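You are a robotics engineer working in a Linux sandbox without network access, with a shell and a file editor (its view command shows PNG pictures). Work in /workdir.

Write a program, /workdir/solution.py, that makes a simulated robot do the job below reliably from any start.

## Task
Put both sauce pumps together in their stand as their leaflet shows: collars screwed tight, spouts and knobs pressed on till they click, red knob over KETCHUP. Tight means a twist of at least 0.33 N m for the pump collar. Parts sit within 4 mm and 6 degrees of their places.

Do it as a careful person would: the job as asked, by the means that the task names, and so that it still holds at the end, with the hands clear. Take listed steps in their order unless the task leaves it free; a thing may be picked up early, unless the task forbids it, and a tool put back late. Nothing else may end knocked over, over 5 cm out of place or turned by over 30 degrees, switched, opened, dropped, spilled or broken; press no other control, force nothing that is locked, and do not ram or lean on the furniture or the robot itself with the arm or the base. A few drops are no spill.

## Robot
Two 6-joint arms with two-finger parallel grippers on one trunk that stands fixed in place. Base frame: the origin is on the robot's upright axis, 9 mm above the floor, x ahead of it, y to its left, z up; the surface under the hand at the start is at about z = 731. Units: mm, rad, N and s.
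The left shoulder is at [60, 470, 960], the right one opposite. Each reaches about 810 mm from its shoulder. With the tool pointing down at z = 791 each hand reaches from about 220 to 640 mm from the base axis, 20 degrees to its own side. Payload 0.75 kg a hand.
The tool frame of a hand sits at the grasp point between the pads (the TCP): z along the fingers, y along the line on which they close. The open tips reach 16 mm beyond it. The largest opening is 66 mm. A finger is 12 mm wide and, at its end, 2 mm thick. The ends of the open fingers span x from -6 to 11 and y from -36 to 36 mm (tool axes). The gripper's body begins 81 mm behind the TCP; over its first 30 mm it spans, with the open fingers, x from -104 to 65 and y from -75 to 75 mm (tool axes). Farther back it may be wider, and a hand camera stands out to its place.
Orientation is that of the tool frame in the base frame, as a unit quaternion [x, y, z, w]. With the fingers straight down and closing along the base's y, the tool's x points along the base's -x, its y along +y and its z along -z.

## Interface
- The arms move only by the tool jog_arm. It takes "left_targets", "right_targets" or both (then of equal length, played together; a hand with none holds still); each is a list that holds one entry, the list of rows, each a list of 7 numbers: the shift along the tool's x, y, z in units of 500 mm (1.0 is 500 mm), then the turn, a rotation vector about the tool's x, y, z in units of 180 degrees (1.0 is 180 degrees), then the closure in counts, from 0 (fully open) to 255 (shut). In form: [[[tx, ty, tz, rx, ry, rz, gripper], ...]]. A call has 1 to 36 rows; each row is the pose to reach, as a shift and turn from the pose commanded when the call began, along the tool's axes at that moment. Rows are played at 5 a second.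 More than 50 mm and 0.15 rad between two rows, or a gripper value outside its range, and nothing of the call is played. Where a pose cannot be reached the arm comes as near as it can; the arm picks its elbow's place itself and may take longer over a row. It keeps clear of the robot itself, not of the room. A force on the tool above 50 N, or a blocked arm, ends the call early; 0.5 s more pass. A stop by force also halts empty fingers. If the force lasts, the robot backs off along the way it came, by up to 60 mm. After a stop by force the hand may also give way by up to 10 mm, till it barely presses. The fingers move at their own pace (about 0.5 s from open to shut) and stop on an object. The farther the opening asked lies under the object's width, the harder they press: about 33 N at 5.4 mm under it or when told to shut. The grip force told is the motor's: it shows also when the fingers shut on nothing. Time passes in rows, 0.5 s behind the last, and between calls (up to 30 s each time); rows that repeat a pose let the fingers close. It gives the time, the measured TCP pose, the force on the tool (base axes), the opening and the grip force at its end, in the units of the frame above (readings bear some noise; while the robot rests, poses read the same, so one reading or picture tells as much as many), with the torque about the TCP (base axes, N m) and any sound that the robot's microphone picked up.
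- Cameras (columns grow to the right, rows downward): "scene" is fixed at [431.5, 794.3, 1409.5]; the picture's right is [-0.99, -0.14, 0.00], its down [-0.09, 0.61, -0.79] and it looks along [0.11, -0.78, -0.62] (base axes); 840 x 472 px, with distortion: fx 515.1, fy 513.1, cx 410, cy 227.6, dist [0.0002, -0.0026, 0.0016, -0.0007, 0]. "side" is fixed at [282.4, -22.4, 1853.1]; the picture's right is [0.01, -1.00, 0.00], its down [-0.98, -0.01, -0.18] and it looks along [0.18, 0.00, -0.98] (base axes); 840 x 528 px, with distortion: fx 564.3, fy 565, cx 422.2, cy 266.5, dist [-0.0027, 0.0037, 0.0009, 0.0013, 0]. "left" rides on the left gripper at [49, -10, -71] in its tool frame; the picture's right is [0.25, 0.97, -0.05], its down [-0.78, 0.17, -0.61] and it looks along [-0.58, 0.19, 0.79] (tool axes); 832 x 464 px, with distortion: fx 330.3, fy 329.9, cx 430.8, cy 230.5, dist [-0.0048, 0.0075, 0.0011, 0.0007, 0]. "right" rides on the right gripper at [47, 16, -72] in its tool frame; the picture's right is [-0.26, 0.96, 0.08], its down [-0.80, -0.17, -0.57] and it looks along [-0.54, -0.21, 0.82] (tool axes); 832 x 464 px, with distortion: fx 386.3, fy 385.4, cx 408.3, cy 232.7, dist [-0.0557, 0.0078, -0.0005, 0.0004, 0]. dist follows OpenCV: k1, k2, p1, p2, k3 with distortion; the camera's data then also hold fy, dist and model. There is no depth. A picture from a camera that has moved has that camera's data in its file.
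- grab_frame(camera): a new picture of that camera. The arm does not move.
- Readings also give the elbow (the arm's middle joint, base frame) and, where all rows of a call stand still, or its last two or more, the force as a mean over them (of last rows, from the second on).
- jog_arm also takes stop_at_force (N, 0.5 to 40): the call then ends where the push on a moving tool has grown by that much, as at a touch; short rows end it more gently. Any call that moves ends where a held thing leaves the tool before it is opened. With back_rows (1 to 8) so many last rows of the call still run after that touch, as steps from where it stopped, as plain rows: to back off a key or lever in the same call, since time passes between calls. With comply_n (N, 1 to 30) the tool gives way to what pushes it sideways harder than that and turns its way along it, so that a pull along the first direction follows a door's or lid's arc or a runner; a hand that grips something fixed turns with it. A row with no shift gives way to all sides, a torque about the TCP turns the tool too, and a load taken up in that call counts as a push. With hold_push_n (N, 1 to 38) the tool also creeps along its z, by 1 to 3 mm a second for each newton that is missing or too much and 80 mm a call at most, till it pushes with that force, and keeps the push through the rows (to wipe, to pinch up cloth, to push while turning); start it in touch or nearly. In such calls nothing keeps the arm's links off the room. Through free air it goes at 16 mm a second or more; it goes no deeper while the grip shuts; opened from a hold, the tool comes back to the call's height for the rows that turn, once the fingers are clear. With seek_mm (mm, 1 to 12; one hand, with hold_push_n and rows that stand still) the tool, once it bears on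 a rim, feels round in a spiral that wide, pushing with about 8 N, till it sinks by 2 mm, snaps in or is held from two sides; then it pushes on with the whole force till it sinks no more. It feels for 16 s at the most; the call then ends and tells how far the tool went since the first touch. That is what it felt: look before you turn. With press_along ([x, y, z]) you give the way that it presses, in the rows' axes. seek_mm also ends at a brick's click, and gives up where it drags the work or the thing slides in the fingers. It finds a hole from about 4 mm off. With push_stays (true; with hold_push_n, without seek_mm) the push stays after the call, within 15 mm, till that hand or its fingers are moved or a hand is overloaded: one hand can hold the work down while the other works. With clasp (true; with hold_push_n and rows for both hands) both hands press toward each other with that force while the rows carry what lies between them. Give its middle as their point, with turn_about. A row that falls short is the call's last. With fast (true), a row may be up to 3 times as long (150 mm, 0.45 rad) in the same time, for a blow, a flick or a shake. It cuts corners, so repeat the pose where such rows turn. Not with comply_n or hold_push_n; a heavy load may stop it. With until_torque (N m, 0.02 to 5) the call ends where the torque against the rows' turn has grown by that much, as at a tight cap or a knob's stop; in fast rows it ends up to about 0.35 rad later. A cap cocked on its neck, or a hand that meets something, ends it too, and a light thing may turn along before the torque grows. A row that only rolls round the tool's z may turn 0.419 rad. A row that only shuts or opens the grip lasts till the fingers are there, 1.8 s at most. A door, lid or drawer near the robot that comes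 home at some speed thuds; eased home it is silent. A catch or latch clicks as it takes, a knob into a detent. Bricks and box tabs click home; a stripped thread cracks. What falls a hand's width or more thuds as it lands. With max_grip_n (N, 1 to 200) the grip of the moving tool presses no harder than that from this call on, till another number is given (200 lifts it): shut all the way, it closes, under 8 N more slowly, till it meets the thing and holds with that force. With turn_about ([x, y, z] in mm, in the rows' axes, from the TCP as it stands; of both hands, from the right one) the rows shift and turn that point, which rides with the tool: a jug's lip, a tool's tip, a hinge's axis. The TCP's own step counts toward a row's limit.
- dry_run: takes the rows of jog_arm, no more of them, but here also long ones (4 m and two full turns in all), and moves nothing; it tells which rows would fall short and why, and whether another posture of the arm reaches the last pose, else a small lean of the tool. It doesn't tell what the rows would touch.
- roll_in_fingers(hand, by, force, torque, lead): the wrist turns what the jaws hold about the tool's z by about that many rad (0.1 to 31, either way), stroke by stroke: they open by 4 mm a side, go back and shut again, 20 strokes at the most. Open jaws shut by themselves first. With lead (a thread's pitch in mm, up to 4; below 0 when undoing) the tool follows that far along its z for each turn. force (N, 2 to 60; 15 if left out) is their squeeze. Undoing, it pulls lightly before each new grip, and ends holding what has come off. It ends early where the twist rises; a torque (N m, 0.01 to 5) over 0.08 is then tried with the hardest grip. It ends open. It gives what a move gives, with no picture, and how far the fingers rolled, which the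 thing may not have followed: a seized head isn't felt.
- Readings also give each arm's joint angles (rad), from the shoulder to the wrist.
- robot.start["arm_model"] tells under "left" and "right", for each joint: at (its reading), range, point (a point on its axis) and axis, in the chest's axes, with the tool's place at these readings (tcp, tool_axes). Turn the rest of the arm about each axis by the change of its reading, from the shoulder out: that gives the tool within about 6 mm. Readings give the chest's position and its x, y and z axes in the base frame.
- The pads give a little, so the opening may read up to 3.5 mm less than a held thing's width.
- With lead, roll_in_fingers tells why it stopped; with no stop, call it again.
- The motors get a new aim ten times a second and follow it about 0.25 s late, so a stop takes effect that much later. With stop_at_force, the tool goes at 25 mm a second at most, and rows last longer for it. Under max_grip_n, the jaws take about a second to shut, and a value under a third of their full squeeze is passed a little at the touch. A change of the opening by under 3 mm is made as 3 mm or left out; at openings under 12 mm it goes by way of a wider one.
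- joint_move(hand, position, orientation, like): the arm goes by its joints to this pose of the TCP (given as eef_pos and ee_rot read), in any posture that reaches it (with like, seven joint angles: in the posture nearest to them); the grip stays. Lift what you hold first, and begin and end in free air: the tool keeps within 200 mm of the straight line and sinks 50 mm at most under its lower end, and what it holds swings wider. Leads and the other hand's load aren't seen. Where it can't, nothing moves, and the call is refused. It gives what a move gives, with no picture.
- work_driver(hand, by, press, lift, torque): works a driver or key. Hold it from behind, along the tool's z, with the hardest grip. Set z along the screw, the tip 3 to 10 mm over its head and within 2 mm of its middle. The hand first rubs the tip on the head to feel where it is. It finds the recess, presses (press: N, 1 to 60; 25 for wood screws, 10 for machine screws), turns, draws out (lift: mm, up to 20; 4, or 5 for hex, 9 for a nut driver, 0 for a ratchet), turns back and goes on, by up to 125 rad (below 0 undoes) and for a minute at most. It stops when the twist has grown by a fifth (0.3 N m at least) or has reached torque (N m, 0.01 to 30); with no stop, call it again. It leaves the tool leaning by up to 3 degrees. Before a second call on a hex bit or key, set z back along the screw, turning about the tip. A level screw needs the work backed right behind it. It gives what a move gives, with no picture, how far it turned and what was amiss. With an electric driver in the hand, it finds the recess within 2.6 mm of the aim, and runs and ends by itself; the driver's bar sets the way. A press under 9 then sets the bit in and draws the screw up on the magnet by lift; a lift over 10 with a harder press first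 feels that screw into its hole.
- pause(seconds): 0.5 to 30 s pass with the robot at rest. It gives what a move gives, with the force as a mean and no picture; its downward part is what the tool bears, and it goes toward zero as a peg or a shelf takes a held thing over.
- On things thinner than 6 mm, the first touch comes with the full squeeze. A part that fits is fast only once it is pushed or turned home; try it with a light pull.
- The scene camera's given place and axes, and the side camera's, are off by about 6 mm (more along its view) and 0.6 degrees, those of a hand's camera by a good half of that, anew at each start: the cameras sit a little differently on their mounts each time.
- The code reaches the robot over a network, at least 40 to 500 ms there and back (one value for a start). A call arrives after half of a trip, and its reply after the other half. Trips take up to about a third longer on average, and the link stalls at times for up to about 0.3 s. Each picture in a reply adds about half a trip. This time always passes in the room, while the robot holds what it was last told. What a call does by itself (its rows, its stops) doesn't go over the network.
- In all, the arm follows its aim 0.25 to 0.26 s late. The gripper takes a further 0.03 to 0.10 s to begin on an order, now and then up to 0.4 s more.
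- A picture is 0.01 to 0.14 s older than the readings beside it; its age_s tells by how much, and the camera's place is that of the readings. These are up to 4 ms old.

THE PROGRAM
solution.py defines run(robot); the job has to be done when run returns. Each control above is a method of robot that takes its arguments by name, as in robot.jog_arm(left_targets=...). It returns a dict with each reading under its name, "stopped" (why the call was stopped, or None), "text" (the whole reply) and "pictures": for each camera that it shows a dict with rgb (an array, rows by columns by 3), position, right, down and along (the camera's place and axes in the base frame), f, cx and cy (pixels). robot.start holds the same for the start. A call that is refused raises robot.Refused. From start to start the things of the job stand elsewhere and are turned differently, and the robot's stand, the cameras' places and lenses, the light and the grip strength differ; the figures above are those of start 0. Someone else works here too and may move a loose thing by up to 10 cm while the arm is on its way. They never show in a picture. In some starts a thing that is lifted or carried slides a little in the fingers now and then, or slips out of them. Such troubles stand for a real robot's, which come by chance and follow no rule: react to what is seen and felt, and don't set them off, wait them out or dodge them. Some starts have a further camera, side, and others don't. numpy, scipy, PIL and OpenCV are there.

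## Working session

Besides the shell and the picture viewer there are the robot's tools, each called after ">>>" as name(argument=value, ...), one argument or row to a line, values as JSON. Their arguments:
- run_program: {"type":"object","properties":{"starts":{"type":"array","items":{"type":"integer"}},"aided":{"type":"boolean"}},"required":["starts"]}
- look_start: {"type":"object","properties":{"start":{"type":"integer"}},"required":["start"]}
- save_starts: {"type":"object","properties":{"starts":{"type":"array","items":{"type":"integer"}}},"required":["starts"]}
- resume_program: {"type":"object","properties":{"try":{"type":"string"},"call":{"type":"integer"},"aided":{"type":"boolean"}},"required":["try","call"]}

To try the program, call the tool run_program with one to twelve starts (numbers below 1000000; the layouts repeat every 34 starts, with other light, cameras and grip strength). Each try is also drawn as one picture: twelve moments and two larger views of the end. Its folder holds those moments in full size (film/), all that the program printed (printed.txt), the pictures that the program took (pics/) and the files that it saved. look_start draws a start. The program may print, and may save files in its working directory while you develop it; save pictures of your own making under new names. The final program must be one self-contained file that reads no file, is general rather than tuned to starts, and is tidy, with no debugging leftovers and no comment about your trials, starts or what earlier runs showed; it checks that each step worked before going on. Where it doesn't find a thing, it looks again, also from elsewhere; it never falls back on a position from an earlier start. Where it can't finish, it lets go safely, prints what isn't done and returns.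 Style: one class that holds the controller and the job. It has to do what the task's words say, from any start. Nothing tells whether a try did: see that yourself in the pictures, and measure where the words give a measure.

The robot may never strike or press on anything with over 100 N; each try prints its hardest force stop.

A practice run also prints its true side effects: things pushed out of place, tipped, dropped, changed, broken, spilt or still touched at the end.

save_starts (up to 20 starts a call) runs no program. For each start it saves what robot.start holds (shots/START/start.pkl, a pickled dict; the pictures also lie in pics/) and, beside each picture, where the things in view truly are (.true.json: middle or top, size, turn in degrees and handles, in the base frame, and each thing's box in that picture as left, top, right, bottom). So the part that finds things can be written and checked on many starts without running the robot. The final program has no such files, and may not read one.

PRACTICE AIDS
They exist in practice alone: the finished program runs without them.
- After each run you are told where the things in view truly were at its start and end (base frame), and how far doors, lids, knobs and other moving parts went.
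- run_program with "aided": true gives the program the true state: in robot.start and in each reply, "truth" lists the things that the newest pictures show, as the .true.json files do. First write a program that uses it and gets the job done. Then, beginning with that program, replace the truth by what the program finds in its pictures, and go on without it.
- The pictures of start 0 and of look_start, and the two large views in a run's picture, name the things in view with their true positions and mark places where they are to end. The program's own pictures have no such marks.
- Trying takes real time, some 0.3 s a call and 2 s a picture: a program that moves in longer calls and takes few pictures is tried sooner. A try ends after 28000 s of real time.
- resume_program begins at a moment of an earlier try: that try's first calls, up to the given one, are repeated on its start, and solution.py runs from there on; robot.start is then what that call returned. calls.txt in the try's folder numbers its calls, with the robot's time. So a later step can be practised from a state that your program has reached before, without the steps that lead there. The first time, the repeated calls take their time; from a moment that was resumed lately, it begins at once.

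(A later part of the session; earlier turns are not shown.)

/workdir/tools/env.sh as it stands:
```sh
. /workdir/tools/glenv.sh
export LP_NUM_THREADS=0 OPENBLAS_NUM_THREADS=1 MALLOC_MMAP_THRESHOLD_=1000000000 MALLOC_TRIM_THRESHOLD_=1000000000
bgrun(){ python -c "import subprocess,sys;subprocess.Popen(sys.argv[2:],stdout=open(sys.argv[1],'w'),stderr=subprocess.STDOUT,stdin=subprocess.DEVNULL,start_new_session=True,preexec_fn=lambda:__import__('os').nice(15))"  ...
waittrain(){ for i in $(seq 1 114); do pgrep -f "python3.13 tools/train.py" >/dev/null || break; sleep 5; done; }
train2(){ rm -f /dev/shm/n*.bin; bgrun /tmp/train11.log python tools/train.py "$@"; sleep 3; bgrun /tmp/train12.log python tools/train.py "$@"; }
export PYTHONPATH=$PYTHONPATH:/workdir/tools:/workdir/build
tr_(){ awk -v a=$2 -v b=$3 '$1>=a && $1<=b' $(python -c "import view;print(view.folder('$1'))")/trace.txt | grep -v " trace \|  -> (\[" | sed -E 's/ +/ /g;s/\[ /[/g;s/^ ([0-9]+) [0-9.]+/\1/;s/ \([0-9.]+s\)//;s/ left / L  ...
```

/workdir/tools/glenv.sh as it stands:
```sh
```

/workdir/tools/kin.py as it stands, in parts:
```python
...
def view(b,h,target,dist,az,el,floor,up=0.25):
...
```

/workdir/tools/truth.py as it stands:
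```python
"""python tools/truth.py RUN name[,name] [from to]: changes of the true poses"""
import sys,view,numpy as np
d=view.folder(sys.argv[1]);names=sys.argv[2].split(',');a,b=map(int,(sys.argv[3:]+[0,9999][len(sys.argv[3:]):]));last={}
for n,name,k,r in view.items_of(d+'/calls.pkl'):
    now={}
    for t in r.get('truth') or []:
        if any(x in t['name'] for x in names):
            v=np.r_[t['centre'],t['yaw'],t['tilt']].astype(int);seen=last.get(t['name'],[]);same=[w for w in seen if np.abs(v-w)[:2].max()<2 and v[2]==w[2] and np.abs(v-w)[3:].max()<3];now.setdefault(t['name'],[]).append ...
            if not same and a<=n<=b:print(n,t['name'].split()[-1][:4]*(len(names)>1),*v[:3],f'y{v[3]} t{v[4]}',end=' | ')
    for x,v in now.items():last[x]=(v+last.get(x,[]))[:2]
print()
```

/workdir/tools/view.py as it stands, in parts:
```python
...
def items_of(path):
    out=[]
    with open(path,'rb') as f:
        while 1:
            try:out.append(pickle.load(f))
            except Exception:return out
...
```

View /workdir/v/a.png

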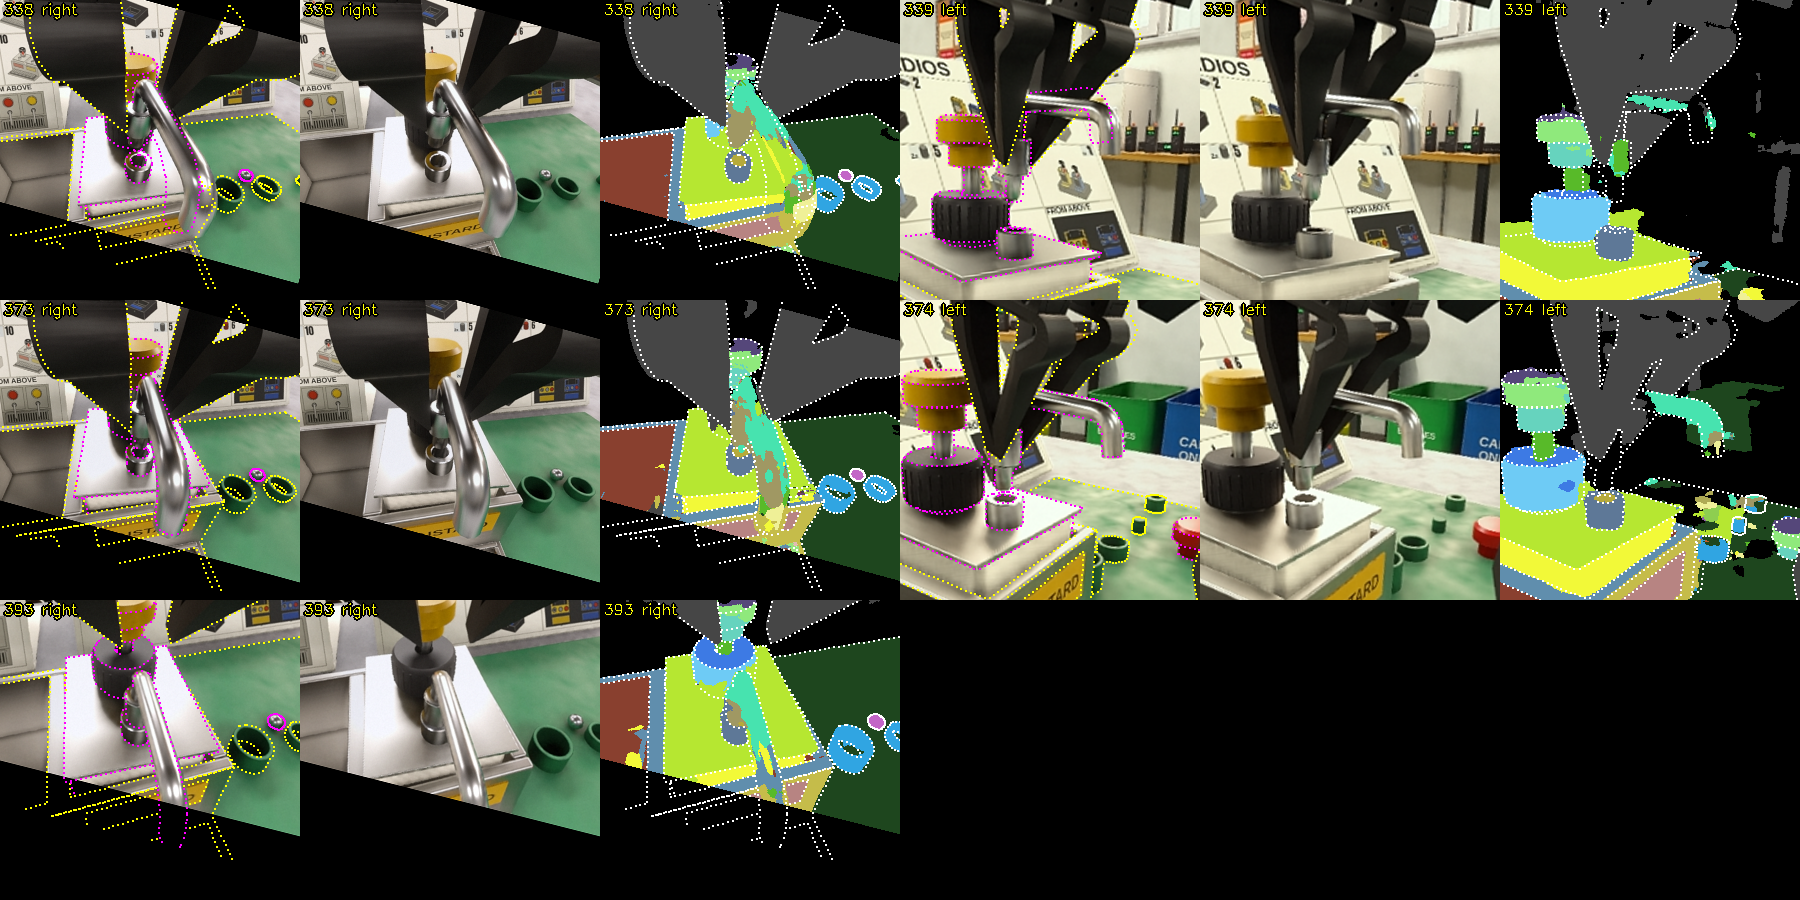

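```bash
cd /workdir && . tools/env.sh && cat >> tools/env.sh <<'EOF'
ts_(){ tr_ $1 $2 $3 200 | grep -v "^[0-9]* travel\|^[0-9]* watch\|^[0-9]* find .* 0.00 \|^[0-9]* approach \| withdraw \|^[0-9]* -> \|^[0-9]* carry\|^[0-9]* choose" | awk '/glide/{sub(/\] \[[^]]*\] F/,"] F");sub(/Mz [^ ]* /,"")} {print}' | cut -c1-${4:-130}; }
EOF
. tools/env.sh; ts_ 019_7 22 110
```

```text
22 look R stand 0.86
22 find pan#23 0.84 [435.5 230.4 752.6] tilt 0.0 yaw -176.4
22 find grate#24 0.75 [468.2 -280.2 752.6] tilt 0.0 yaw -176.1
22 find jar#25 0.78 [645.3 198.9 752.6] tilt 0.0 yaw -110.0
22 find jar#26 0.77 [659.7 -178. 752.6] tilt 0.0 yaw 41.2
22 find lid#27 0.80 [666.9 -310.4 752.6] tilt 0.0 yaw 108.7
22 find lid#28 0.67 [647.3 331.3 752.6] tilt 0.0 yaw 94.5
22 find barrel#29 0.79 [435.3 -114.5 752.6] tilt 0.0 yaw -58.3
22 find barrel#30 0.78 [557.2 153.4 752.6] tilt 0.0 yaw 120.8
22 find spout#31 0.52 [491.7 402.6 749.6] tilt 76.6 yaw 140.7
22 find spout#32 0.50 [569.4 -359.9 767. ] tilt 97.5 yaw 142.8
22 find plunger#33 0.66 [553.4 214.5 752.6] tilt 0.0 yaw -2.5
22 find plunger#34 0.49 [582.8 -137.1 752.6] tilt 0.0 yaw 68.7
22 find collar#35 0.74 [518.3 -206.4 752.6] tilt 0.0 yaw 75.7
22 find collar#36 0.72 [421.5 -17.4 752.6] tilt 0.0 yaw 117.1
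22 find spring#37 0.65 [572.7 310.1 752.2] tilt 0.0 yaw 129.0
22 redness knob#39 33 -> 0.57 
22 find knob#39 0.77 [504. 239.5 752.6] tilt 0.0 yaw 39.5
22 redness knob#40 33 -> 0.04 
22 find knob#40 0.78 [543.3 -273.7 752.6] tilt 0.0 yaw -113.2
22 find ball#41 0.63 [415.1 361. 752.4] tilt 0.0 yaw 3.7
22 find ball#42 0.38 [506.2 -399. 751.7] tilt 0.0 yaw 3.7
22 redness stand#1 8 1 -> 0.42 
22 redness stand#1 8 -1 -> 0.08 
22 real 1.2
22 put_in jar 1
22 pose_in jar [-0. 0. 66.3 76.3 163.4 -8.2] 0.78125
22 plan jar#25 [583.5 40.8 760.4] t180 a-143 4 -> {cost=2.68 arm=left grip=21 spot=None} 
22 pick L jar#25 21
24 look L stand 0.85 jar25:0.93
25 glide L [622.5 158.8 861.7] t35 a-20 err [-1.5 0.4 -0.2] F [-8.2 5.6 1.3] w 13.8
26 look L stand 0.79 jar25:0.93
27 glide L [626.9 157. 846.4] t35 a-20 err [-0.9 0.5 -0.1] F [-7.3 5. 1.5] w 13.8
28 open_to L 0.00 -> 2.0
29 glide L [626.9 157. 881.4] t35 a-20 err [-0.2 -0.6 -3.8] F [0.8 -0.5 -4.7] w 2.0
30 look L stand 0.83 jar25:0.91 held [644.2 198.2 783.2] tilt 0.8 yaw -109.7
30 insert L jar#1
34 look L R stand 0.70 gra24:0.45 jar25:0.65 held [581.6 40. 846. ] tilt 1.7 yaw -176.3
35 glide L [537.4 41. 931.7] t35 a-83 err [-0.2 0.8 -1.4] F [12.3 -8.6 -1.2] w 2.0
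36 glide L [537.4 41. 931.7] t35 a-83 err [0.6 0. -1.1] F [1. -0.3 -2. ] w 2.0
38 look L R stand 0.71 gra24:0.48 jar25:0.69 held [584.2 42. 833.8] tilt 0.1 yaw -175.9
39 glide L [537.3 41.1 921.6] t35 a-83 err [-1.3 0. -0.8] F [-10.3 7.3 -0.7] w 2.2
40 glide L [537.3 41.1 856.7] t35 a-83 err [-4.1 -2.5 4.3] F [-4.1 2.8 6.7] w 6.0
41 glide L [537.3 41.1 856.7] t35 a-83 err [-3.5 -2.3 3.7] F [-2.6 1.8 9.6] w 6.0
42 glide L [537.3 41.1 856.7] t35 a-83 err [-3.8 -2.3 4. ] F [-15.9 11.4 5.1] w 6.0
43 glide L [537.3 41.1 856.7] t35 a-83 err [-3.3 -2.5 3.6] F [-0.8 0. 7.8] w 6.0
44 open_to L 13.55 -> 12.8
45 glide L [533.8 49.6 901. ] t35 a-83 err [-0.5 0.2 -1. ] F [8.6 -6.6 -1.6] w 13.0
45 check_seat jar#25 L right
47 look L R stand 0.43 sta1:0.32 gra24:0.35 jar25:0.02
47 xx check_seat RuntimeError('the jar is not in its place')
47 xx insert RuntimeError('the jar is not in its place')
47 recover
47 seek jar#25
49 look scene side stand 0.65 sta1:0.57 spo31:0.60 spo32:0.60 plu33:0.04 plu34:0.44 spr37:0.00
49 park right
52 look L stand 0.67 sta1:0.52 lid27:0.52 spo32:0.41
52 look_round left
54 look L stand 0.73 sta1:0.60 lid28:0.59 spo31:0.57 spr37:0.43
56 look L stand 0.72 sta1:0.53 lid28:0.42 kno39:0.56
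58 look L stand 0.81
60 look L stand 0.80
60 look_round right
62 look R stand 0.73 spo32:0.40 bal42:0.23
64 look R stand 0.69 pan23:0.46 gra24:0.11 kno40:0.55
64 find grate#24 0.59 [465.8 -251.2 758.6] tilt 4.1 yaw 4.1 
66 look R stand 0.76 spo32:0.50 plu34:0.39 bal42:0.53
68 look R stand 0.62 gra24:0.20
68 find grate#24 0.53 [468.7 -280.4 752.2] tilt 0.0 yaw 4.1 
68 pose_in jar [-0. 0.2 38.1 66.6 -236.8 -8.5] None
68 plan jar#26 [586.6 42. 759.9] t180 a-160 4 -> {cost=4.72 arm=right grip=112 spot=None} 
68 pick R jar#26 112
70 look R stand 0.63 sta1:0.33 jar26:0.91
71 glide R [678.3 -215.3 858.5] t55 a41 err [-1.6 1. -2. ] F [-7. -1.8 3.4] w 13.8
72 look R stand 0.40 sta1:0.13 jar26:0.46
73 glide R [684.2 -210.2 844.2] t55 a41 err [-1.1 -0.9 0.4] F [-7.4 -3.2 2.7] w 13.8
74 glide R [684.2 -210.2 844.2] t55 a41 err [-1.3 -0.6 -1.4] F [-7.4 -2.3 4.8] w 13.8
75 glide R [684.2 -210.2 844.2] t55 a41 err [-1.5 0.6 -1. ] F [-6.8 -1.4 3.1] w 13.8
76 glide R [684.2 -210.2 844.2] t55 a41 err [-0.3 -0.7 -1. ] F [-5.1 -1.2 2.2] w 13.8
77 open_to R 0.00 -> 2.0
78 glide R [684.2 -210.2 879.2] t55 a41 err [-1.8 -0. -6. ] F [0. -0.7 -6. ] w 2.0
79 look R stand 0.04 jar26:0.04 held [658.7 -175.1 783.8] tilt 1.0 yaw -138.5
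79 xx pick RuntimeError('the jar has slid in the grip')
79 recover
80 glide R [682.8 -210.1 894.3] t54 a42 err [-0.9 0.5 -4.7] F [-0.8 0. -4.8] w 2.0
80 insert R jar#1
84 look R L stand 0.63 jar26:0.10 lid28:0.54 held [599.3 50.8 920.5] tilt 6.8 yaw -176.3
84 xx insert RuntimeError('the jar has slid in the grip')
84 recover
84 insert R jar#1
87 look R L stand 0.58 jar26:0.07 held [600.3 51.4 920.5] tilt 7.1 yaw -176.5
87 xx insert RuntimeError('the jar has slid in the grip')
87 recover
87 set_down R arr(18, 4, 4)
89 look R stand 0.60 jar26:0.45 lid27:0.45 spo32:0.31 held [326.3 -256.7 771.3] tilt 2.0 yaw -146.8
90 glide R [346.9 -291.1 834.8] t57 a34 err [6.7 5.1 13. ] F [-1.5 -0.5 18.6] w 2.0
91 open_to R 13.56 -> 14.0
92 glide R [330.4 -301. 871.2] t57 a34 err [1.7 -1.2 -0.1] F [4.4 1.5 -4.8] w 14.0
93 look R stand 0.38 sta1:0.10 pan23:0.55 jar26:0.07 lid27:0.43 bar30:0.05 spo31:0.00 spo32:0.37 spr37:0.03
93 refit jar#26 0.00 [340.3 -245. 757.9] tilt 3.2 yaw -146.5
93 seek jar#25
95 look scene side stand 0.64 sta1:0.60 spo31:0.46 spo32:0.54 plu33:0.39 plu34:0.23 spr37:0.19 bal42:0.59
95 find spring#37 0.36 [659.1 -397.2 757. ] tilt 95.3 yaw 99.4 
97 look L stand 0.65 lid27:0.52 spo32:0.41
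97 find jar#25 0.39 [362.7 -285. 795.5] tilt 93.0 yaw -138.6
97 look_round left
99 look L stand 0.71 lid28:0.60 spr37:0.42
101 look L stand 0.72 sta1:0.49 spr37:0.58 kno39:0.58
103 look L stand 0.83
105 look L stand 0.82
105 find jar#25 0.37 [362.7 -283.8 795.3] tilt 93.5 yaw -141.1
105 look_round right
107 look R stand 0.71 jar25:0.44 spo32:0.25 bal42:0.00
109 look R stand 0.75
```

```bash
cd /workdir && . tools/env.sh && python tools/truth.py 019_7 jar 36 50 | cut -c1-200; python tools/view.py 019_7 37,38,46,47,72,79,83,84 cols=4 scale=.55
```

```text
39  592 40 871 y-86 t6 | 40  600 38 853 y-86 t49 | 44  599 39 848 y-88 t52 | 45  597 39 847 y-88 t47 | 
```

View /workdir/v/a.png

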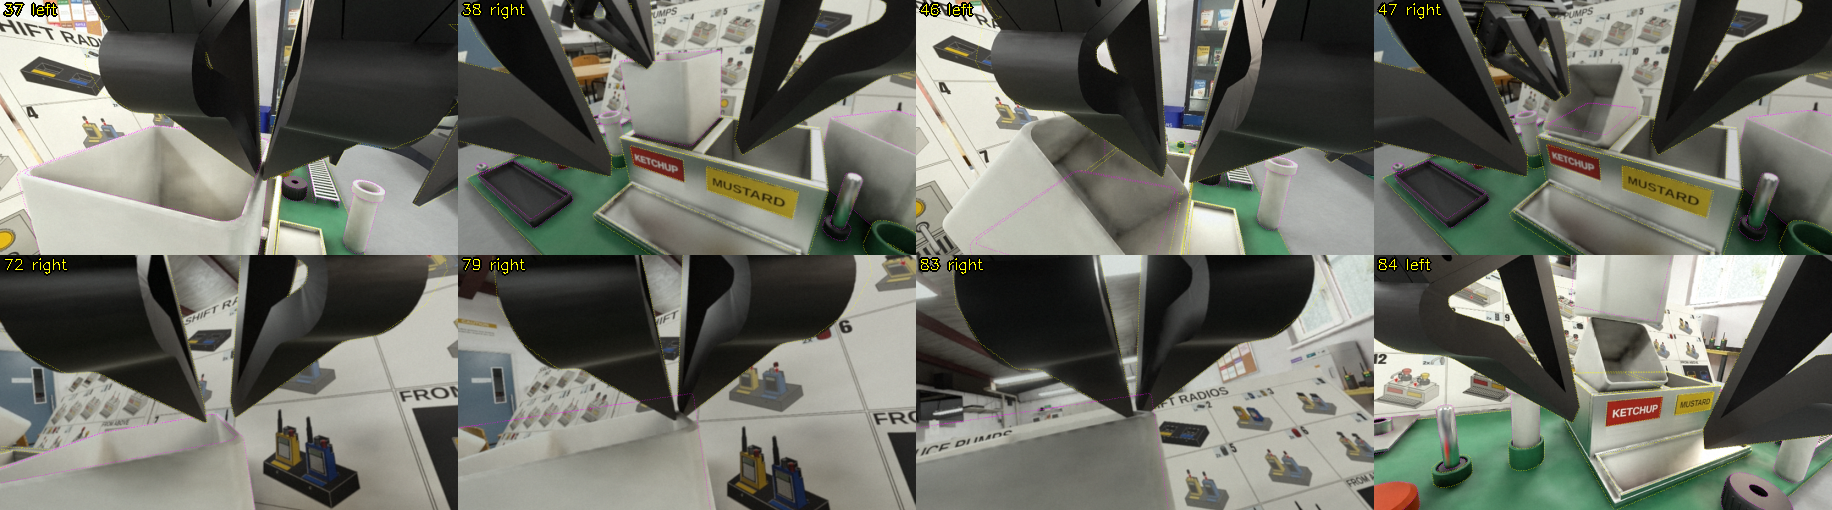

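```bash
cd /workdir && . tools/env.sh && sed -n '/^MESHES\|^def stand\|^BAY_Y\|^HOLDERS/,+3p' code/a_geom.py | head -5; grep -n "L.well\|L.rim\|\"jar\"\|BAY_Y" code/a_geom.py; python tools/truth.py 019_7 jar 20 40 | cut -c1-400; python tools/view.py 019_7 33,34,37,38 zoom=583,41,838 r=80 px=450 mode=or cols=4
```

```text
def stand_pieces():
    def ring(x, y0, y1, z):
        return [(x, max(y0, y1), z), (-x, max(y0, y1), z), (-x, min(y0, y1), z), (x, min(y0, y1), z)]

HOLDERS = [(x, side * y, outer, inner, height) for side in (1, -1) for x, y, outer, inner, height in (
189:        y = side * BAY_Y
192:        pieces += [loft(rings, [L.rim, L.well, L.well]), box(-59.9, -59.4, y - 40.1, y + 40.1, 45.5, 75.9, label)]
216:TRAY_X, BAY_Y, NECK_X, SOCKET_X = -93.2, 54, 18.1, -29.9
228:    "jar": [lathe([(None, 0), (5.6, 0), (6.6, 1), (7, 91.4), (6.4, 92), (4.6, 92), (4.2, 3), (None, 3)],
29  652 196 826 y-20 t1 | 31  590 39 888 y-86 t1 | 35  590 41 876 y-86 t1 | 39  592 40 871 y-86 t6 | 40  600 38 853 y-86 t49 | 
```

View /workdir/v/a.png

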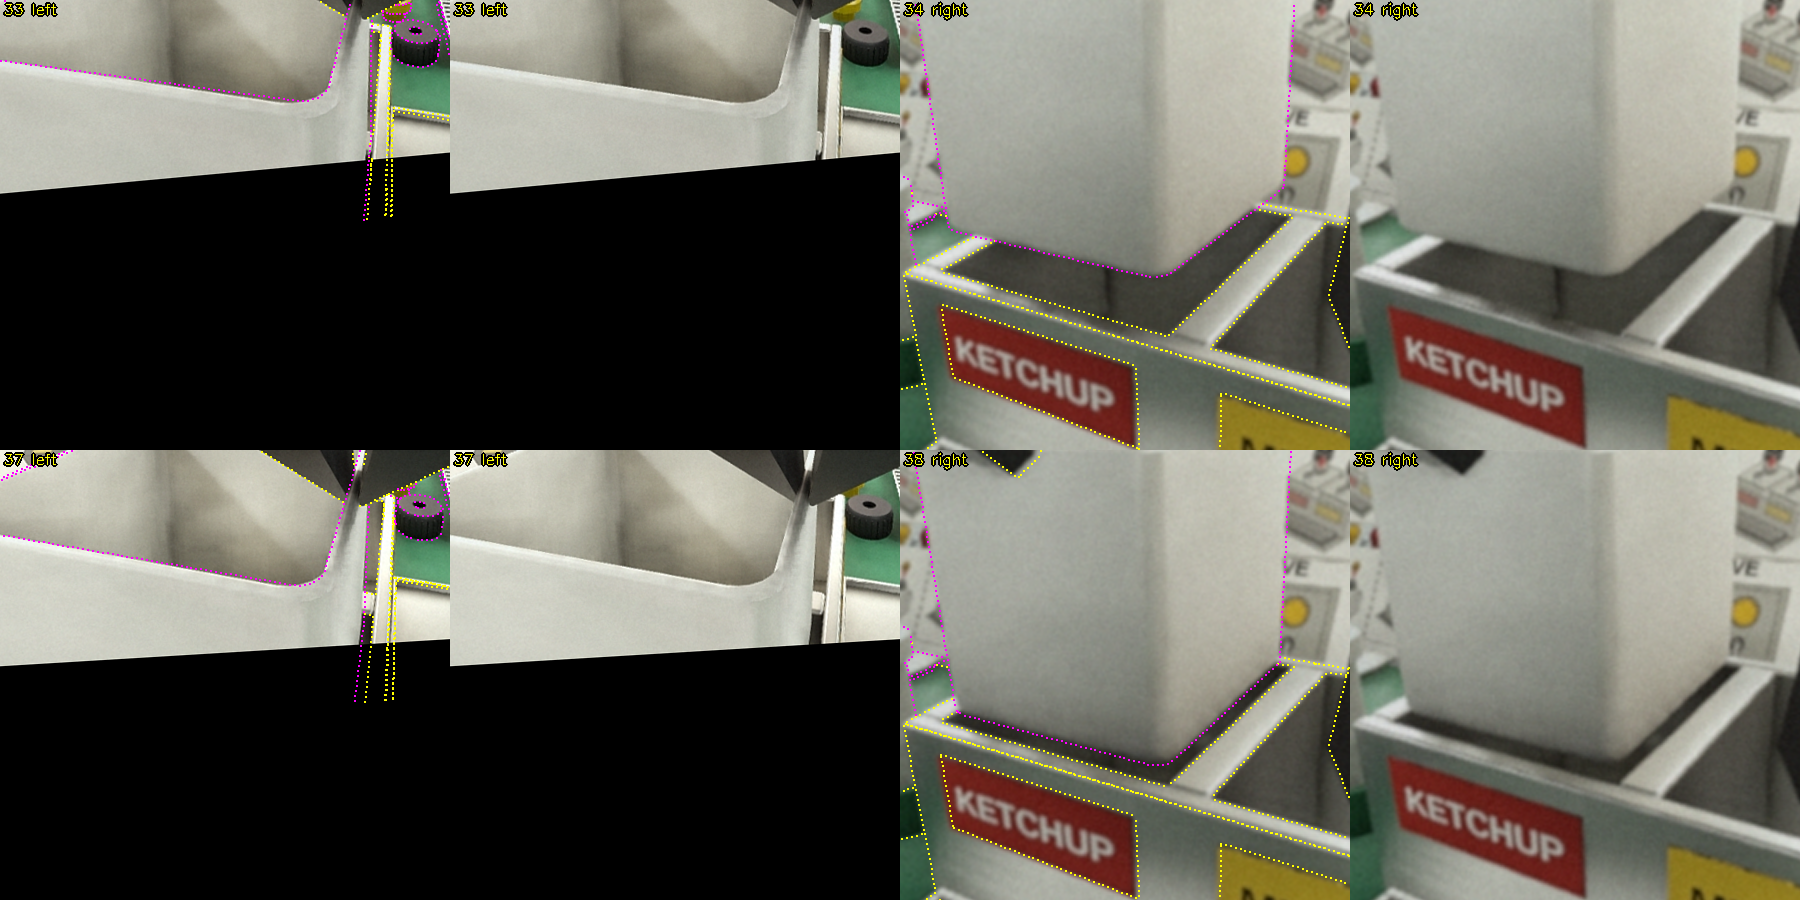

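```bash
cd /workdir && . tools/env.sh && cat code/b_sight.py; sed -n 183,194p code/a_geom.py; ts_ 019_3 95 150
```

```text
# ------------------------------------------------------------------------------------------------- pictures

CHANNELS = (32, 48, 64, 64, 64)
COLOUR_MIX = np.array([[1.4, 8, 0], [1.4, -8, -8], [1.4, 0, 8]], "f")
BEYOND = 255


def load_net():
    """The net's layers as (weights, bias); the weights are stored as whole steps."""
    shapes = [(48, 32), (288, 32)]
    for a, b in zip(CHANNELS, CHANNELS[1:]):
        shapes += [(4 * a, b), (9 * b, b), (9 * b, b)]
    for a, b in zip(CHANNELS[::-1], CHANNELS[-2::-1]):
        shapes += [(a, b), (9 * b, b)]
    data, layers = io.BytesIO(lzma.decompress(base64.b85decode("".join(WEIGHTS.split())))), []
    for rows, columns in shapes + [(32, len(LABELS))]:
        step, bias = np.frombuffer(data.read(4 * columns), "<f2").astype("f").reshape(2, -1)
        layers.append((np.frombuffer(data.read(rows * columns), "i1").reshape(rows, columns) * step, bias))
    return layers


def segment(net, rgb):
    """The label of each pixel of an upright picture."""
    layers = iter(net)

    def relu(x):
        return np.maximum(x, 0)

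    def mix(x):
        weights, bias = next(layers)
        return (x.reshape(-1, len(weights)) @ weights + bias).reshape(*x.shape[:2], -1)

    def convolve(x):
        (weights, bias), (h, w, c) = next(layers), x.shape
        flat, y = np.pad(x, ((1, 2), (1, 1), (0, 0))).reshape(-1, c), np.tile(bias, (h * (w + 2), 1))
        for k, tap in enumerate(weights.reshape(9, c, -1)):
            y += flat[k // 3 * (w + 2) + k % 3:][:len(y)] @ tap
        return y.reshape(h, w + 2, -1)[:, :w]

    height, width = rgb.shape[:2]
    x = np.pad(rgb, ((0, -height % 32), (0, -width % 32), (0, 0)), "edge").astype("f")
    x = np.pad((np.sqrt(x / 255) - .62) @ COLOUR_MIX, ((1, 1), (1, 1), (0, 0)))
    x, finer = relu(convolve(relu(mix(np.lib.stride_tricks.sliding_window_view(x, (4, 4, 3))[::2, ::2])))), []
    for _ in CHANNELS[1:]:
        finer.append(x)
        x = relu(mix(x.reshape(x.shape[0] // 2, 2, x.shape[1] // 2, -1).swapaxes(1, 2)))
        x = relu(x + convolve(relu(convolve(x))))
    while finer:
        x = relu(finer.pop() + cv2.resize(mix(relu(x)), None, fx=2, fy=2))
        x = x + convolve(x)
    return cv2.resize(mix(x), None, fx=2, fy=2).argmax(2)[:height, :width].astype("u1")


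def camera_pose(picture):
    axes = np.transpose([picture["right"], picture["down"], picture["along"]])
    return pose(turn(turn_vector(axes)), picture["position"])


def develop(net, picture):
    """A view: the picture as a pinhole camera would take it, with its labels."""
    rgb, focal, cx, cy = np.ascontiguousarray(picture["rgb"], "u1"), picture["f"], picture["cx"], picture["cy"]
    real, ideal = (np.array([[focal, 0, cx], [0, fy, cy], [0, 0, 1]]) for fy in (picture.get("fy", focal), focal))
    distortion = np.array(picture.get("dist", np.zeros(5)), float)
    maps = cv2.initUndistortRectifyMap(real, distortion, None, ideal, rgb.shape[1::-1], cv2.CV_32FC1)
    rgb = cv2.remap(rgb, *maps, cv2.INTER_CUBIC, borderMode=cv2.BORDER_REPLICATE)
    quarters = round(np.arctan2(picture["right"][2], -picture["down"][2]) / (90 * DEG))
    labels = np.rot90(segment(net, np.rot90(rgb, quarters)), -quarters)
    labels = np.pad(np.where(labels == L.mustard, L.ketchup, labels)[3:-3, 3:-3], 3, constant_values=BEYOND)
    return Record(rgb=rgb, labels=labels, focal=focal, centre=np.array([cx, cy]), camera=None)


def labels_at(view, points):
    """The labels at points (x, y) of the plane one unit before the camera."""
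    column, row = np.moveaxis((points * view.focal + view.centre + .5).astype(int), -1, 0)
    return view.labels[row.clip(0, view.labels.shape[0] - 1), column.clip(0, view.labels.shape[1] - 1)]


def rays_through(view, rows, columns):
    return np.c_[(np.c_[columns, rows] - view.centre) / view.focal, np.ones(len(rows))]


def edge_offsets(view, edge, reach):
    """By how many pixels the borders in a view lie outside an outline, and how far each can be trusted."""
    steps, each = reach[:, None] * np.linspace(-1, 1, 42), np.arange(len(reach))
    points = (edge.P[:, :2] / edge.P[:, 2:])[:, None] + edge.normal[:, None] * steps[..., None] / view.focal
    found = ALIKE[labels_at(view, points)]
    beyond = ALIKE[labels_at(view, points[:, 1:] + edge.normal[:, None] * 1.5 / view.focal)]
    inside = found == edge.inside[:, None]
    expected = (found[:, 1:] == edge.outside[:, None]) | (beyond == edge.outside[:, None])
    likely = expected | (np.maximum(beyond, found[:, 1:]) <= L.holder) & (edge.inside[:, None] > L.holder)
    middles = (steps[:, 1:] + steps[:, :-1]) / 2
    doubt = np.where(inside[:, :-1] & ~inside[:, 1:] & likely, np.abs(middles) + ~expected * reach[:, None] / 2, np.inf)
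    best = doubt.argmin(1)
    trust = np.isfinite(doubt[each, best]) * np.where(expected[each, best], 1, .4)
    hidden = (found[:, 14:28] == BEYOND) | (found[:, 14:28] == L.robot) & (edge.inside[:, None] != L.robot)
    return middles[each, best], trust, hidden.any(1)


        return [(x, max(y0, y1), z), (-x, max(y0, y1), z), (-x, min(y0, y1), z), (x, min(y0, y1), z)]

    pieces = [lathe([(0, 8.1), (0, 84.2)], L.wall, half=(59.4, 111.8), n=4), box(-124.6, 59.4, -111.8, 111.8, 0, 8.1, L.wall),
              lathe([(0, 8.1), (0, 11.5), (-2.9, 11.5), (-2.9, 8.2), (None, 8.2)], [L.wall] * 2 + [L.tray] * 2,
                    (TRAY_X, 0), (31.6, 107), 4)]
    for side, label in ((1, L.ketchup), (-1, L.mustard)):
        y = side * BAY_Y
        rings = [ring(59.4, 0, side * 111.8, 84.2), ring(52.3, y - 47.2, y + 47.2, 84.2),
                 ring(52.3, y - 47.2, y + 47.2, 8.2), ring(0, y, y, 8.2)]
        pieces += [loft(rings, [L.rim, L.well, L.well]), box(-59.9, -59.4, y - 40.1, y + 40.1, 45.5, 75.9, label)]
    return pieces

98 look L R stand 0.73 bar29:0.68 spo32:0.39 held [644.7 30.3 876.7] tilt 0.6 yaw -27.7
99 glide L [638.9 32.7 953.2] t51 a-28 err [0.1 0.7 -1.5] F [12.5 -10.8 -0.7] w 30.8
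100 glide L [638.9 32.7 953.2] t51 a-28 err [-1. 0.2 -1.9] F [-7.7 6.1 -0.3] w 30.8
101 glide L [638.9 32.7 953.2] t51 a-28 err [0.1 0.2 -0.5] F [-7.2 6.2 0. ] w 30.8
103 look L R stand 0.74 bar29:0.79 spo32:0.45 spr37:0.60 held [643.6 31.3 859.7] tilt 0.4 yaw -27.6
104 glide L [638.9 32.6 942.9] t50 a-28 err [-0.5 0.2 -3.3] F [-6.7 5.7 0.4] w 30.8
105 glide L [638.9 32.7 876.4] t50 a-28 err [0.4 -0.3 1.2] F [0. 0.6 2.2] w 30.8
106 open_to L 49.65 -> 49.9
107 glide L [623.4 40.7 914.1] t51 a-28 err [1.2 -0.1 0.7] F [9.8 -8.8 -2.1] w 49.9
107 check_seat barrel#29 L right
109 look L R stand 0.74 bar29:0.97 spo32:0.48 spr37:0.58
109 pose_in barrel [0.1 -0.1 -0. -0.1 0. -0.4] 0.9655172413793104
109 real 3.7
109 put_in spring 1
109 pose_in spring [-0. 0.3 0. -53.9 264.9 -42.7] 0.5789473684210527
109 plan spring#37 [643.6 30. 840.4] t180 a-107 4 -> {cost=2.53 arm=left grip=44 spot=None} 
109 pick L spring#37 44
111 look L stand 0.46 sta1:0.15 gra24:0.00 col36:0.48 spr37:0.82 spr38:0.24 kno39:0.58
112 glide L [577. 285.7 806.2] t50 a-52 err [0.9 0.7 1. ] F [-4.5 2.3 2.4] w 35.9
113 look L stand 0.44 sta1:0.21 spr37:0.65 spr38:0.15 kno39:0.44
114 glide L [581.1 280.3 791.7] t50 a-51 err [-0.5 0.2 1.3] F [-5.2 1.4 3.1] w 35.9
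115 open_to L 0.00 -> 17.7
116 glide L [581.1 280.3 826.7] t50 a-51 err [-0.3 -1.2 -1. ] F [6.5 -1.6 -4.1] w 17.7
117 look L stand 0.42 sta1:0.26 gra24:0.08 col35:0.46 spr37:0.56 spr38:0.26 kno39:0.43 held [584.2 275.4 777.9] tilt 0.7 yaw -51.7
117 insert L spring#1
121 look L R stand 0.71 spr37:0.27 held [712.9 181.4 863. ] tilt 16.0 yaw -30.2
122 glide L [639.1 32.3 916.7] t51 a-28 err [56.2 149.7 -42.5] F [1.9 0.4 -3.4] w 17.7
124 look L R stand 0.70 spr37:0.28 held [710.5 182.8 828.9] tilt 13.7 yaw -30.9
125 glide L [639.3 32.3 916.6] t51 a-28 err [58.4 147.6 -40. ] F [5.3 -5.3 -5.1] w 17.7
127 look L R stand 0.70 spr37:0.26 held [713.7 180.5 831.9] tilt 14.1 yaw -30.9
128 glide L [639.3 32.4 916.7] t51 a-28 err [58.3 147.9 -40.3] F [5. -5.5 -5.4] w 17.7
130 look L R stand 0.68 pan23:0.59 spr37:0.22 held [713.5 180.9 831.3] tilt 14.0 yaw -30.9
132 glide L [639.3 32.3 906.4] t51 a-28 err [60.3 149.5 -38.8] F [5.3 -5.8 -5.8] w 17.7
133 glide L [639.3 32.4 887.9] t51 a-28 err [63.6 149.9 -39.3] F [6.8 -4.7 -4.7] w 17.7
134 open_to L 35.60 -> 35.9
135 glide L [683.4 191.3 884.9] t61 a-25 err [68.8 143.2 -1. ] F [9.9 -2.4 -4.2] w 35.9
135 check_seat spring#37 L right
137 look L R stand 0.76 bal41:0.51
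137 real 4.8
137 put_in plunger 1
137 pose_in plunger [-3. -94.7 -0. -246. 10.8 -131.1] None
137 plan plunger#34 [644.4 29.8 831.3] t180 a-106 4 -> {cost=8.91 arm=left grip=122 spot=None} 
137 pick L plunger#34 122
137 park right
140 look L stand 0.70
142 glide L [392.3 29.9 770.4] t14 a0 err [239.1 176.6 70.7] F [-6.3 3.3 -4.1] w 27.8
142 xx approach RuntimeError('the way to the plunger is blocked')
142 xx pick RuntimeError('the way to the plunger is blocked')
142 recover
142 pose_in plunger [-3. -94.7 -0. -246.1 10.8 -130.4] None
142 plan plunger#34 [644.4 29.8 831.4] t180 a-107 6 -> {cost=7.79 arm=left grip=122 spot=None} 
142 pick L plunger#34 122
144 look L stand 0.75
146 glide L [392.4 29.8 770.5] t14 a1 err [238.7 176.5 73.1] F [-6.8 2.7 -2.5] w 27.8
146 xx approach RuntimeError('the way to the plunger is blocked')
146 xx pick RuntimeError('the way to the plunger is blocked')
146 recover
146 pose_in plunger [-2.8 -94.7 -0. -246.4 10.1 -130.2] None
146 plan plunger#34 [644.6 29.9 831.3] t180 a-107 8 -> {cost=7.79 arm=left grip=122 spot=None} 
146 pick L plunger#34 122
148 look L stand 0.72
150 glide L [392.4 29.8 770.5] t14 a1 err [238.5 175.7 74.4] F [-6.1 3.8 -2.4] w 27.8
150 xx approach RuntimeError('the way to the plunger is blocked')
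150 xx pick RuntimeError('the way to the plunger is blocked')
150 recover
150 pose_in plunger [-2.7 -94.7 -0. -246.4 10. -130.2] None
150 plan plunger#34 [644.6 29.9 831.3] t180 a-107 10 -> {cost=7.79 arm=left grip=122 spot=None} 
150 pick L plunger#34 122
```

```bash
cd /workdir && . tools/env.sh && tr_ 019_3 117 121 | head; python - <<'EOF'
import view,numpy as np
np.set_printoptions(precision=3,suppress=True,linewidth=150)
C=view.items_of('runs/019_start3/calls.pkl')
for n,name,k,r in C:
    if n in(116,118,119,122,131,138,139):
        print(n,name,[ (x,len(v[0])) for x,v in k.items() if 'targets' in x],r['stopped'],r['left_joint angles'])
        print([l[:300] for l in r['text'].split('\n') if not l.startswith(('left_','right_','time','chest','truth'))][:4])
EOF
cat code/c_arms.py
```

```text
117 look L stand 0.42 sta1:0.26 gra24:0.08 col35:0.46 spr37:0.56 spr38:0.26 kno39:0.43 held [584.2 275.4 777.9] tilt 0.7 yaw -51.7
117 find grate#24 0.00 [498.8 -253. 744.6] tilt 0.1 yaw 2.5 
117 insert L spring#1
117 carry L arr(1, 4, 4) 40.70
118 travel L [695.2 180.4 907.4] t63 a-23 err [56.7 147.9 -21.1] 
118 watch R [643.6 30. 865.6] arr(3, 6) 30
119 travel R [524.9 -78.8 931. ] t37 a56 err [-0.2 0.3 -0.1] 
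121 look L R stand 0.71 spr37:0.27 held [712.9 181.4 863. ] tilt 16.0 yaw -30.2
116 jog_arm [('left_targets', 6)] None [0.176, 0.62, 0.0, 1.754, -1.663, -0.578, 1.183]
["left joints allow a turn about the tool's z of: [4.189, -1.745]"]
118 jog_arm [('left_targets', 12)] None [0.447, 0.771, 0.0, 1.265, -1.182, -0.007, 1.009]
["left hand out of reach, approached as far as the arm can: row 6 (row 6: the arm can't take that pose from this posture; short by 20.0 mm and 0.052 rad)", "left joints allow a turn about the tool's z of: [5.934, -3.316]"]
119 jog_arm [('right_targets', 7)] None [0.447, 0.771, 0.0, 1.265, -1.176, -0.005, 1.005]
["right joints allow a turn about the tool's z of: [3.491, -2.443]"]
122 jog_arm [('left_targets', 21)] None [0.44, 0.827, 0.0, 1.251, -0.59, -0.019, 0.421]
["left joints allow a turn about the tool's z of: [4.189, -3.491]"]
131 jog_arm [('left_targets', 36)] None [0.318, 0.88, 0.0, 1.232, -0.723, -0.173, 0.429]
["left joints allow a turn about the tool's z of: [3.491, -2.618]"]
138 jog_arm [('right_targets', 15)] None [0.126, 0.873, 0.0, 1.265, -0.897, -0.403, 0.422]
["right joints allow a turn about the tool's z of: [2.967, -2.967]"]
139 jog_arm [('left_targets', 32)] None [0.469, 0.616, 0.0, 1.649, 0.97, -0.112, -3.016]
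['left hand out of reach, approached as far as the arm can: row 21 (row 21: joint 6 at its end (1 is at the shoulder); short by 25.0 mm and 0.122 rad)', "left joints allow a turn about the tool's z of: [0.0, -6.109]"]
# ------------------------------------------------------------------------------------------------- the arms

HANDS = ("left", "right")
SIDE = {"left": 1, "right": -1}
UPPER_ARM, FOREARM, HAND = np.array([60., 0, 300]), 300, 199.7
WIDE_OPEN, FULL_SQUEEZE = 66, 200
JOINT_LOW, JOINT_HIGH = np.array([-3, -1.78, .07, -3, -1.8, -3]), np.array([3, 1.19, 3, 3, 2.15, 3])
TIPS = np.array([3.2, 0, 16.7])
BENT = np.array([0, 0, 0, 0, 9, 0])
LEAST_MOVE = np.array([.035, .035, .05, .12, .08, .2]) * DEG
STIFFNESS = np.array([65, 240, 235, 58, 78, 30]) * 1000.
MIRROR = np.diag([1., -1, 1, 1])
DOWN = np.diag([-1., 1, -1])


def links(shoulder, q):
    """Poses of the upper arm, the forearm, the rolled forearm and the tool at joint angles q (..., 6)."""
    upper = pose(about(Z, q[..., 0]) @ about(Y, q[..., 1]), shoulder)
    fore = upper @ pose(about(Y, q[..., 2] - np.pi / 2), UPPER_ARM)
    rolled = fore @ pose(about(X, q[..., 3]), FOREARM * X)
    tool = rolled @ pose(about(Y, q[..., 4]) @ about(X, q[..., 5])) @ pose(about(Y, np.pi / 2), HAND * X)
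    return upper, fore, rolled, tool


def joints(shoulder, T, near=np.zeros(6)):
    """Joint angles for tool poses, and the angle by which they keep off their limits (below 0: out of reach)."""
    wrist = T[..., :3, 3] - HAND * T[..., :3, 2] - shoulder
    upper, lean = norm(UPPER_ARM), np.arctan2(UPPER_ARM[0], UPPER_ARM[2])
    stretch = (norm(wrist) ** 2 - upper ** 2 - FOREARM ** 2) / (2 * upper * FOREARM)
    bend = np.arccos(np.clip(stretch, -1, .99))
    swing = np.arctan2(wrist[..., 1], wrist[..., 0])
    pitch = (np.arctan2(norm(wrist[..., :2]), wrist[..., 2]) - lean
             - np.arctan2(FOREARM * np.sin(bend), upper + FOREARM * np.cos(bend)))
    M = about(Y, np.pi / 2 - pitch - bend - lean) @ about(Z, -swing) @ T[..., :3, :3] @ about(Y, -np.pi / 2)
    one, other = (np.stack([swing, pitch, bend + lean, np.arctan2(sign * M[..., 1, 0], -sign * M[..., 2, 0]),
                            sign * np.arccos(np.clip(M[..., 0, 0], -1, 1)),
                            np.arctan2(sign * M[..., 0, 1], sign * M[..., 0, 2])], -1) for sign in (1, -1))
    q = np.where((norm(one - near) < norm(other - near))[..., None], one, other)
    return q, np.minimum(np.minimum(q - JOINT_LOW, JOINT_HIGH - q).min(-1), 3 * (.975 - stretch))


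def joint_twists(shoulder, q):
    """Each joint's axis and the speed that it gives to the point at the origin, as columns."""
    upper, fore, rolled, tool = links(shoulder, q)
    axes = np.array([Z, upper[:3, 1], upper[:3, 1], fore[:3, 0], rolled[:3, 1], tool[:3, 2]])
    return np.r_[axes.T, np.cross([shoulder, shoulder, fore[:3, 3]] + [rolled[:3, 3]] * 3, axes).T]


def sag_and_play(q):
    """How far the joints hang beyond their aim by their weight, and how far friction holds them back."""
    upper, fore, rolled, tool = links(np.zeros(3), q)
    hand = .08 * tool[..., :3, 2]
    forearm = hand + .452 * fore[..., :3, 0]
    whole = forearm + .00261 * fore[..., :3, 3]
    load = np.stack([9.81 * (np.cross(Z, lever) * axis).sum(-1) for lever, axis in (
        (whole, Z), (whole, upper[..., :3, 1]), (forearm, upper[..., :3, 1]), (hand, fore[..., :3, 0]),
        (hand, rolled[..., :3, 1]), (hand, Z))], -1)
    return ((load * [0, .123, .11, 1.2, .5, 0] + [0, .1, 0, 0, 0, 0]) * DEG,
            (np.abs(load) * [0, .06, 0, 0, 0, 0] + [.24, .15, .37, .12, .1, .12]) * DEG)


def joint_line(stops, step=.025):
    """Joint angles every few steps on straight lines through some stops."""
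    stops = np.array(stops)
    way = np.r_[0, np.cumsum(norm(np.diff(stops, axis=0) * [1, 1, .7, .35, .35, .25]) + 1e-9)]
    marks = np.linspace(0, way[-1], int(way[-1] / step) + 2)
    return np.transpose([np.interp(marks, way, angles) for angles in stops.T])


def eased(rows):
    """The shares of a way that a few more than so many rows cover, starting and ending slowly."""
    steps = np.arange(int(rows + 1.7)) + .5
    steps = np.minimum(steps, steps[::-1]).clip(None, 1.7)
    return np.cumsum(steps) / steps.sum()


def tool_axes(azimuth, tilt, bank=0):
    """The tool leaning from straight down toward an azimuth, with the camera on its near side."""
    return about(Z, azimuth) @ about(X, bank) @ about(Y, -np.asarray(tilt, float)) @ DOWN


def balls_in(x0, x1, y0, y1, z0, z1, radius):
    """Balls (x, y, z, radius) that fill a box, with a little to spare."""
    rows = [np.linspace(a + radius, b - radius, max(round((b - a) / radius / 1.5), 1))
            for a, b in ((x0, x1), (y0, y1), (z0, z1))]
    return [(*centre, radius * 1.15 + 3) for centre in itertools.product(*rows)]


def finger_balls():
    found, levels = [], [-64, -50, -39.5, 16.7]
    for z in (16.7, 14, 11, 7.5, 3.5, -1, -6, -12, -19, -27, -36, -46, -56, -66):
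        spare = max(10 - z, 0) / 25
        x0, x1 = np.interp(z, levels, [-24, -27, -21.9, -1.8]), np.interp(z, levels, [26, 28, 19, 8.3])
        faces = np.interp(z, levels, [8.9, 7, 5.65, .16]), np.interp(z, levels, [24.6, 24.6, 24.6, 1.15])
        found += [(x, y, z + .109 * y, spare) for x in np.linspace(x0, x1, 3) for y in faces[z > 12:]]
    return np.array(found)


FINGER_BALLS = finger_balls()
PALM_BALLS = np.array(balls_in(-27, 27, -75, 75, -108, -80, 14) + balls_in(-104, -24, -23, 23, -145, -100, 20)
                      + balls_in(-30, 30, -32, 32, -230, -108, 27) + balls_in(27, 65, -24, 24, -111, -72, 10))


def hand_balls(opening):
    finger = FINGER_BALLS + [0, opening / 2, 0, 0]
    return np.r_[finger, finger @ MIRROR, PALM_BALLS]
```

```bash
cd /workdir && . tools/env.sh && python tools/truth.py 019_7 jar 72 92 | cut -c1-700;  ts_ 019_20 0 410 | grep -n "put_in\|xx\|real\|!!\|collar [0-9]\|sweep -2 " | cut -d: -f2 | cut -c1-100
```

```text
78  664 -182 816 y-48 t2 | 79  664 -182 817 y-49 t2 | 80  663 -181 833 y-48 t1 | 81  596 43 954 y-86 t3 | 88  342 -252 808 y-56 t16 | 90  348 -245 794 y-57 t11 | 91  345 -247 786 y-56 t0 | 
22 real 1.0
22 put_in jar 1
64 real 2.3
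64 put_in lid 1
66 xx approach RuntimeError('the lid has moved')
66 xx pick RuntimeError('the lid has moved')
68 xx approach RuntimeError('the lid has moved')
68 xx pick RuntimeError('the lid has moved')
112 real 3.9
112 put_in barrel 1
134 real 4.7
134 put_in spring 1
153 xx insert RuntimeError('the spring has slid in the grip')
171 real 5.7
171 put_in plunger 1
195 xx check_seat RuntimeError('the plunger is not in its place')
195 xx insert RuntimeError('the plunger is not in its place')
218 xx check_seat RuntimeError('the plunger is not in its place')
218 xx insert RuntimeError('the plunger is not in its place')
244 real 9.6
244 put_in collar 1
281 real 11.0
287 collar 0.19 [0.5 -0.3 6.1] [0.1 0.3 0. ] 0.6756756756756757 stand [0.2 -0.6] 0.1
290 collar 0.38 [0.5 -0.3 5.3] [0.5 0.7 0. ] 0.7464788732394366 stand [0.2 -0.5] 0.1
293 collar 0.57 [0.3 -0.2 4.8] [0.1 -0.1 0. ] 0.7808219178082192 stand [0.1 -0.7] 0.3
296 collar 0.76 [0.3 -0.1 4.4] [1. 0.7 0. ] 0.6666666666666666 stand [0.3 -0.6] 0.3
299 collar 0.94 [0.2 -0.1 3.9] [0.9 0.4 0. ] 0.7027027027027027 stand [0.3 -0.5] 0.2
302 collar 1.13 [0.3 0. 3.3] [0.1 0.2 0. ] 0.6818181818181818 stand [-0.1 -0.8] 0.4
305 collar 1.32 [0.1 -0.1 3. ] [0.2 0.3 0. ] 0.78125 stand [0.1 -0.7] 0.5
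308 collar 1.51 [0.1 0. 2.2] [-0. 0.4 0. ] 0.7258064516129032 stand [-0.1 -0.7] 0.5
311 collar 1.7 [0.2 0.1 1.6] [0.7 0.7 0. ] 0.7 stand [0.1 -0.6] 0.3
314 collar 1.89 [0.3 -0. 1. ] [-0. 0.3 0. ] 0.7903225806451613 stand [-0.2 -0.8] 0.5
317 collar 2.08 [0.3 0.1 0.6] [0. 0.7 0. ] 0.6440677966101694 stand [-0.4 -0.6] 0.5
320 collar 2.23 [0.4 -0.2 0.3] [-0. 0.2 0. ] 0.864406779661017 stand [-0.4 -0.7] 0.5
323 collar 2.39 [0.3 -0.4 -0. ] [0.4 0.7 0. ] 0.9137931034482759 stand [-0.2 -0.4] 0.1
326 collar 2.54 [0.3 -0.2 -0.5] [0.7 0.8 0. ] 0.7758620689655172 stand [-0.2 -0.4] -0.2
329 collar 2.7 [0.3 -0.2 -0.5] [2.3 1.9 0. ] 0.7258064516129032 stand [0.2 0.1] -0.7
331 sweep -2 200 0.61 [12.1 6.4 -0.1] 45.5 [-0.1 0.4 -0.7 0.5]
334 real 18.2
334 put_in knob 1
357 real 19.1
365 !! None heard
369 real 19.5
369 put_in spout 1
396 real 20.6
403 !! None heard
```

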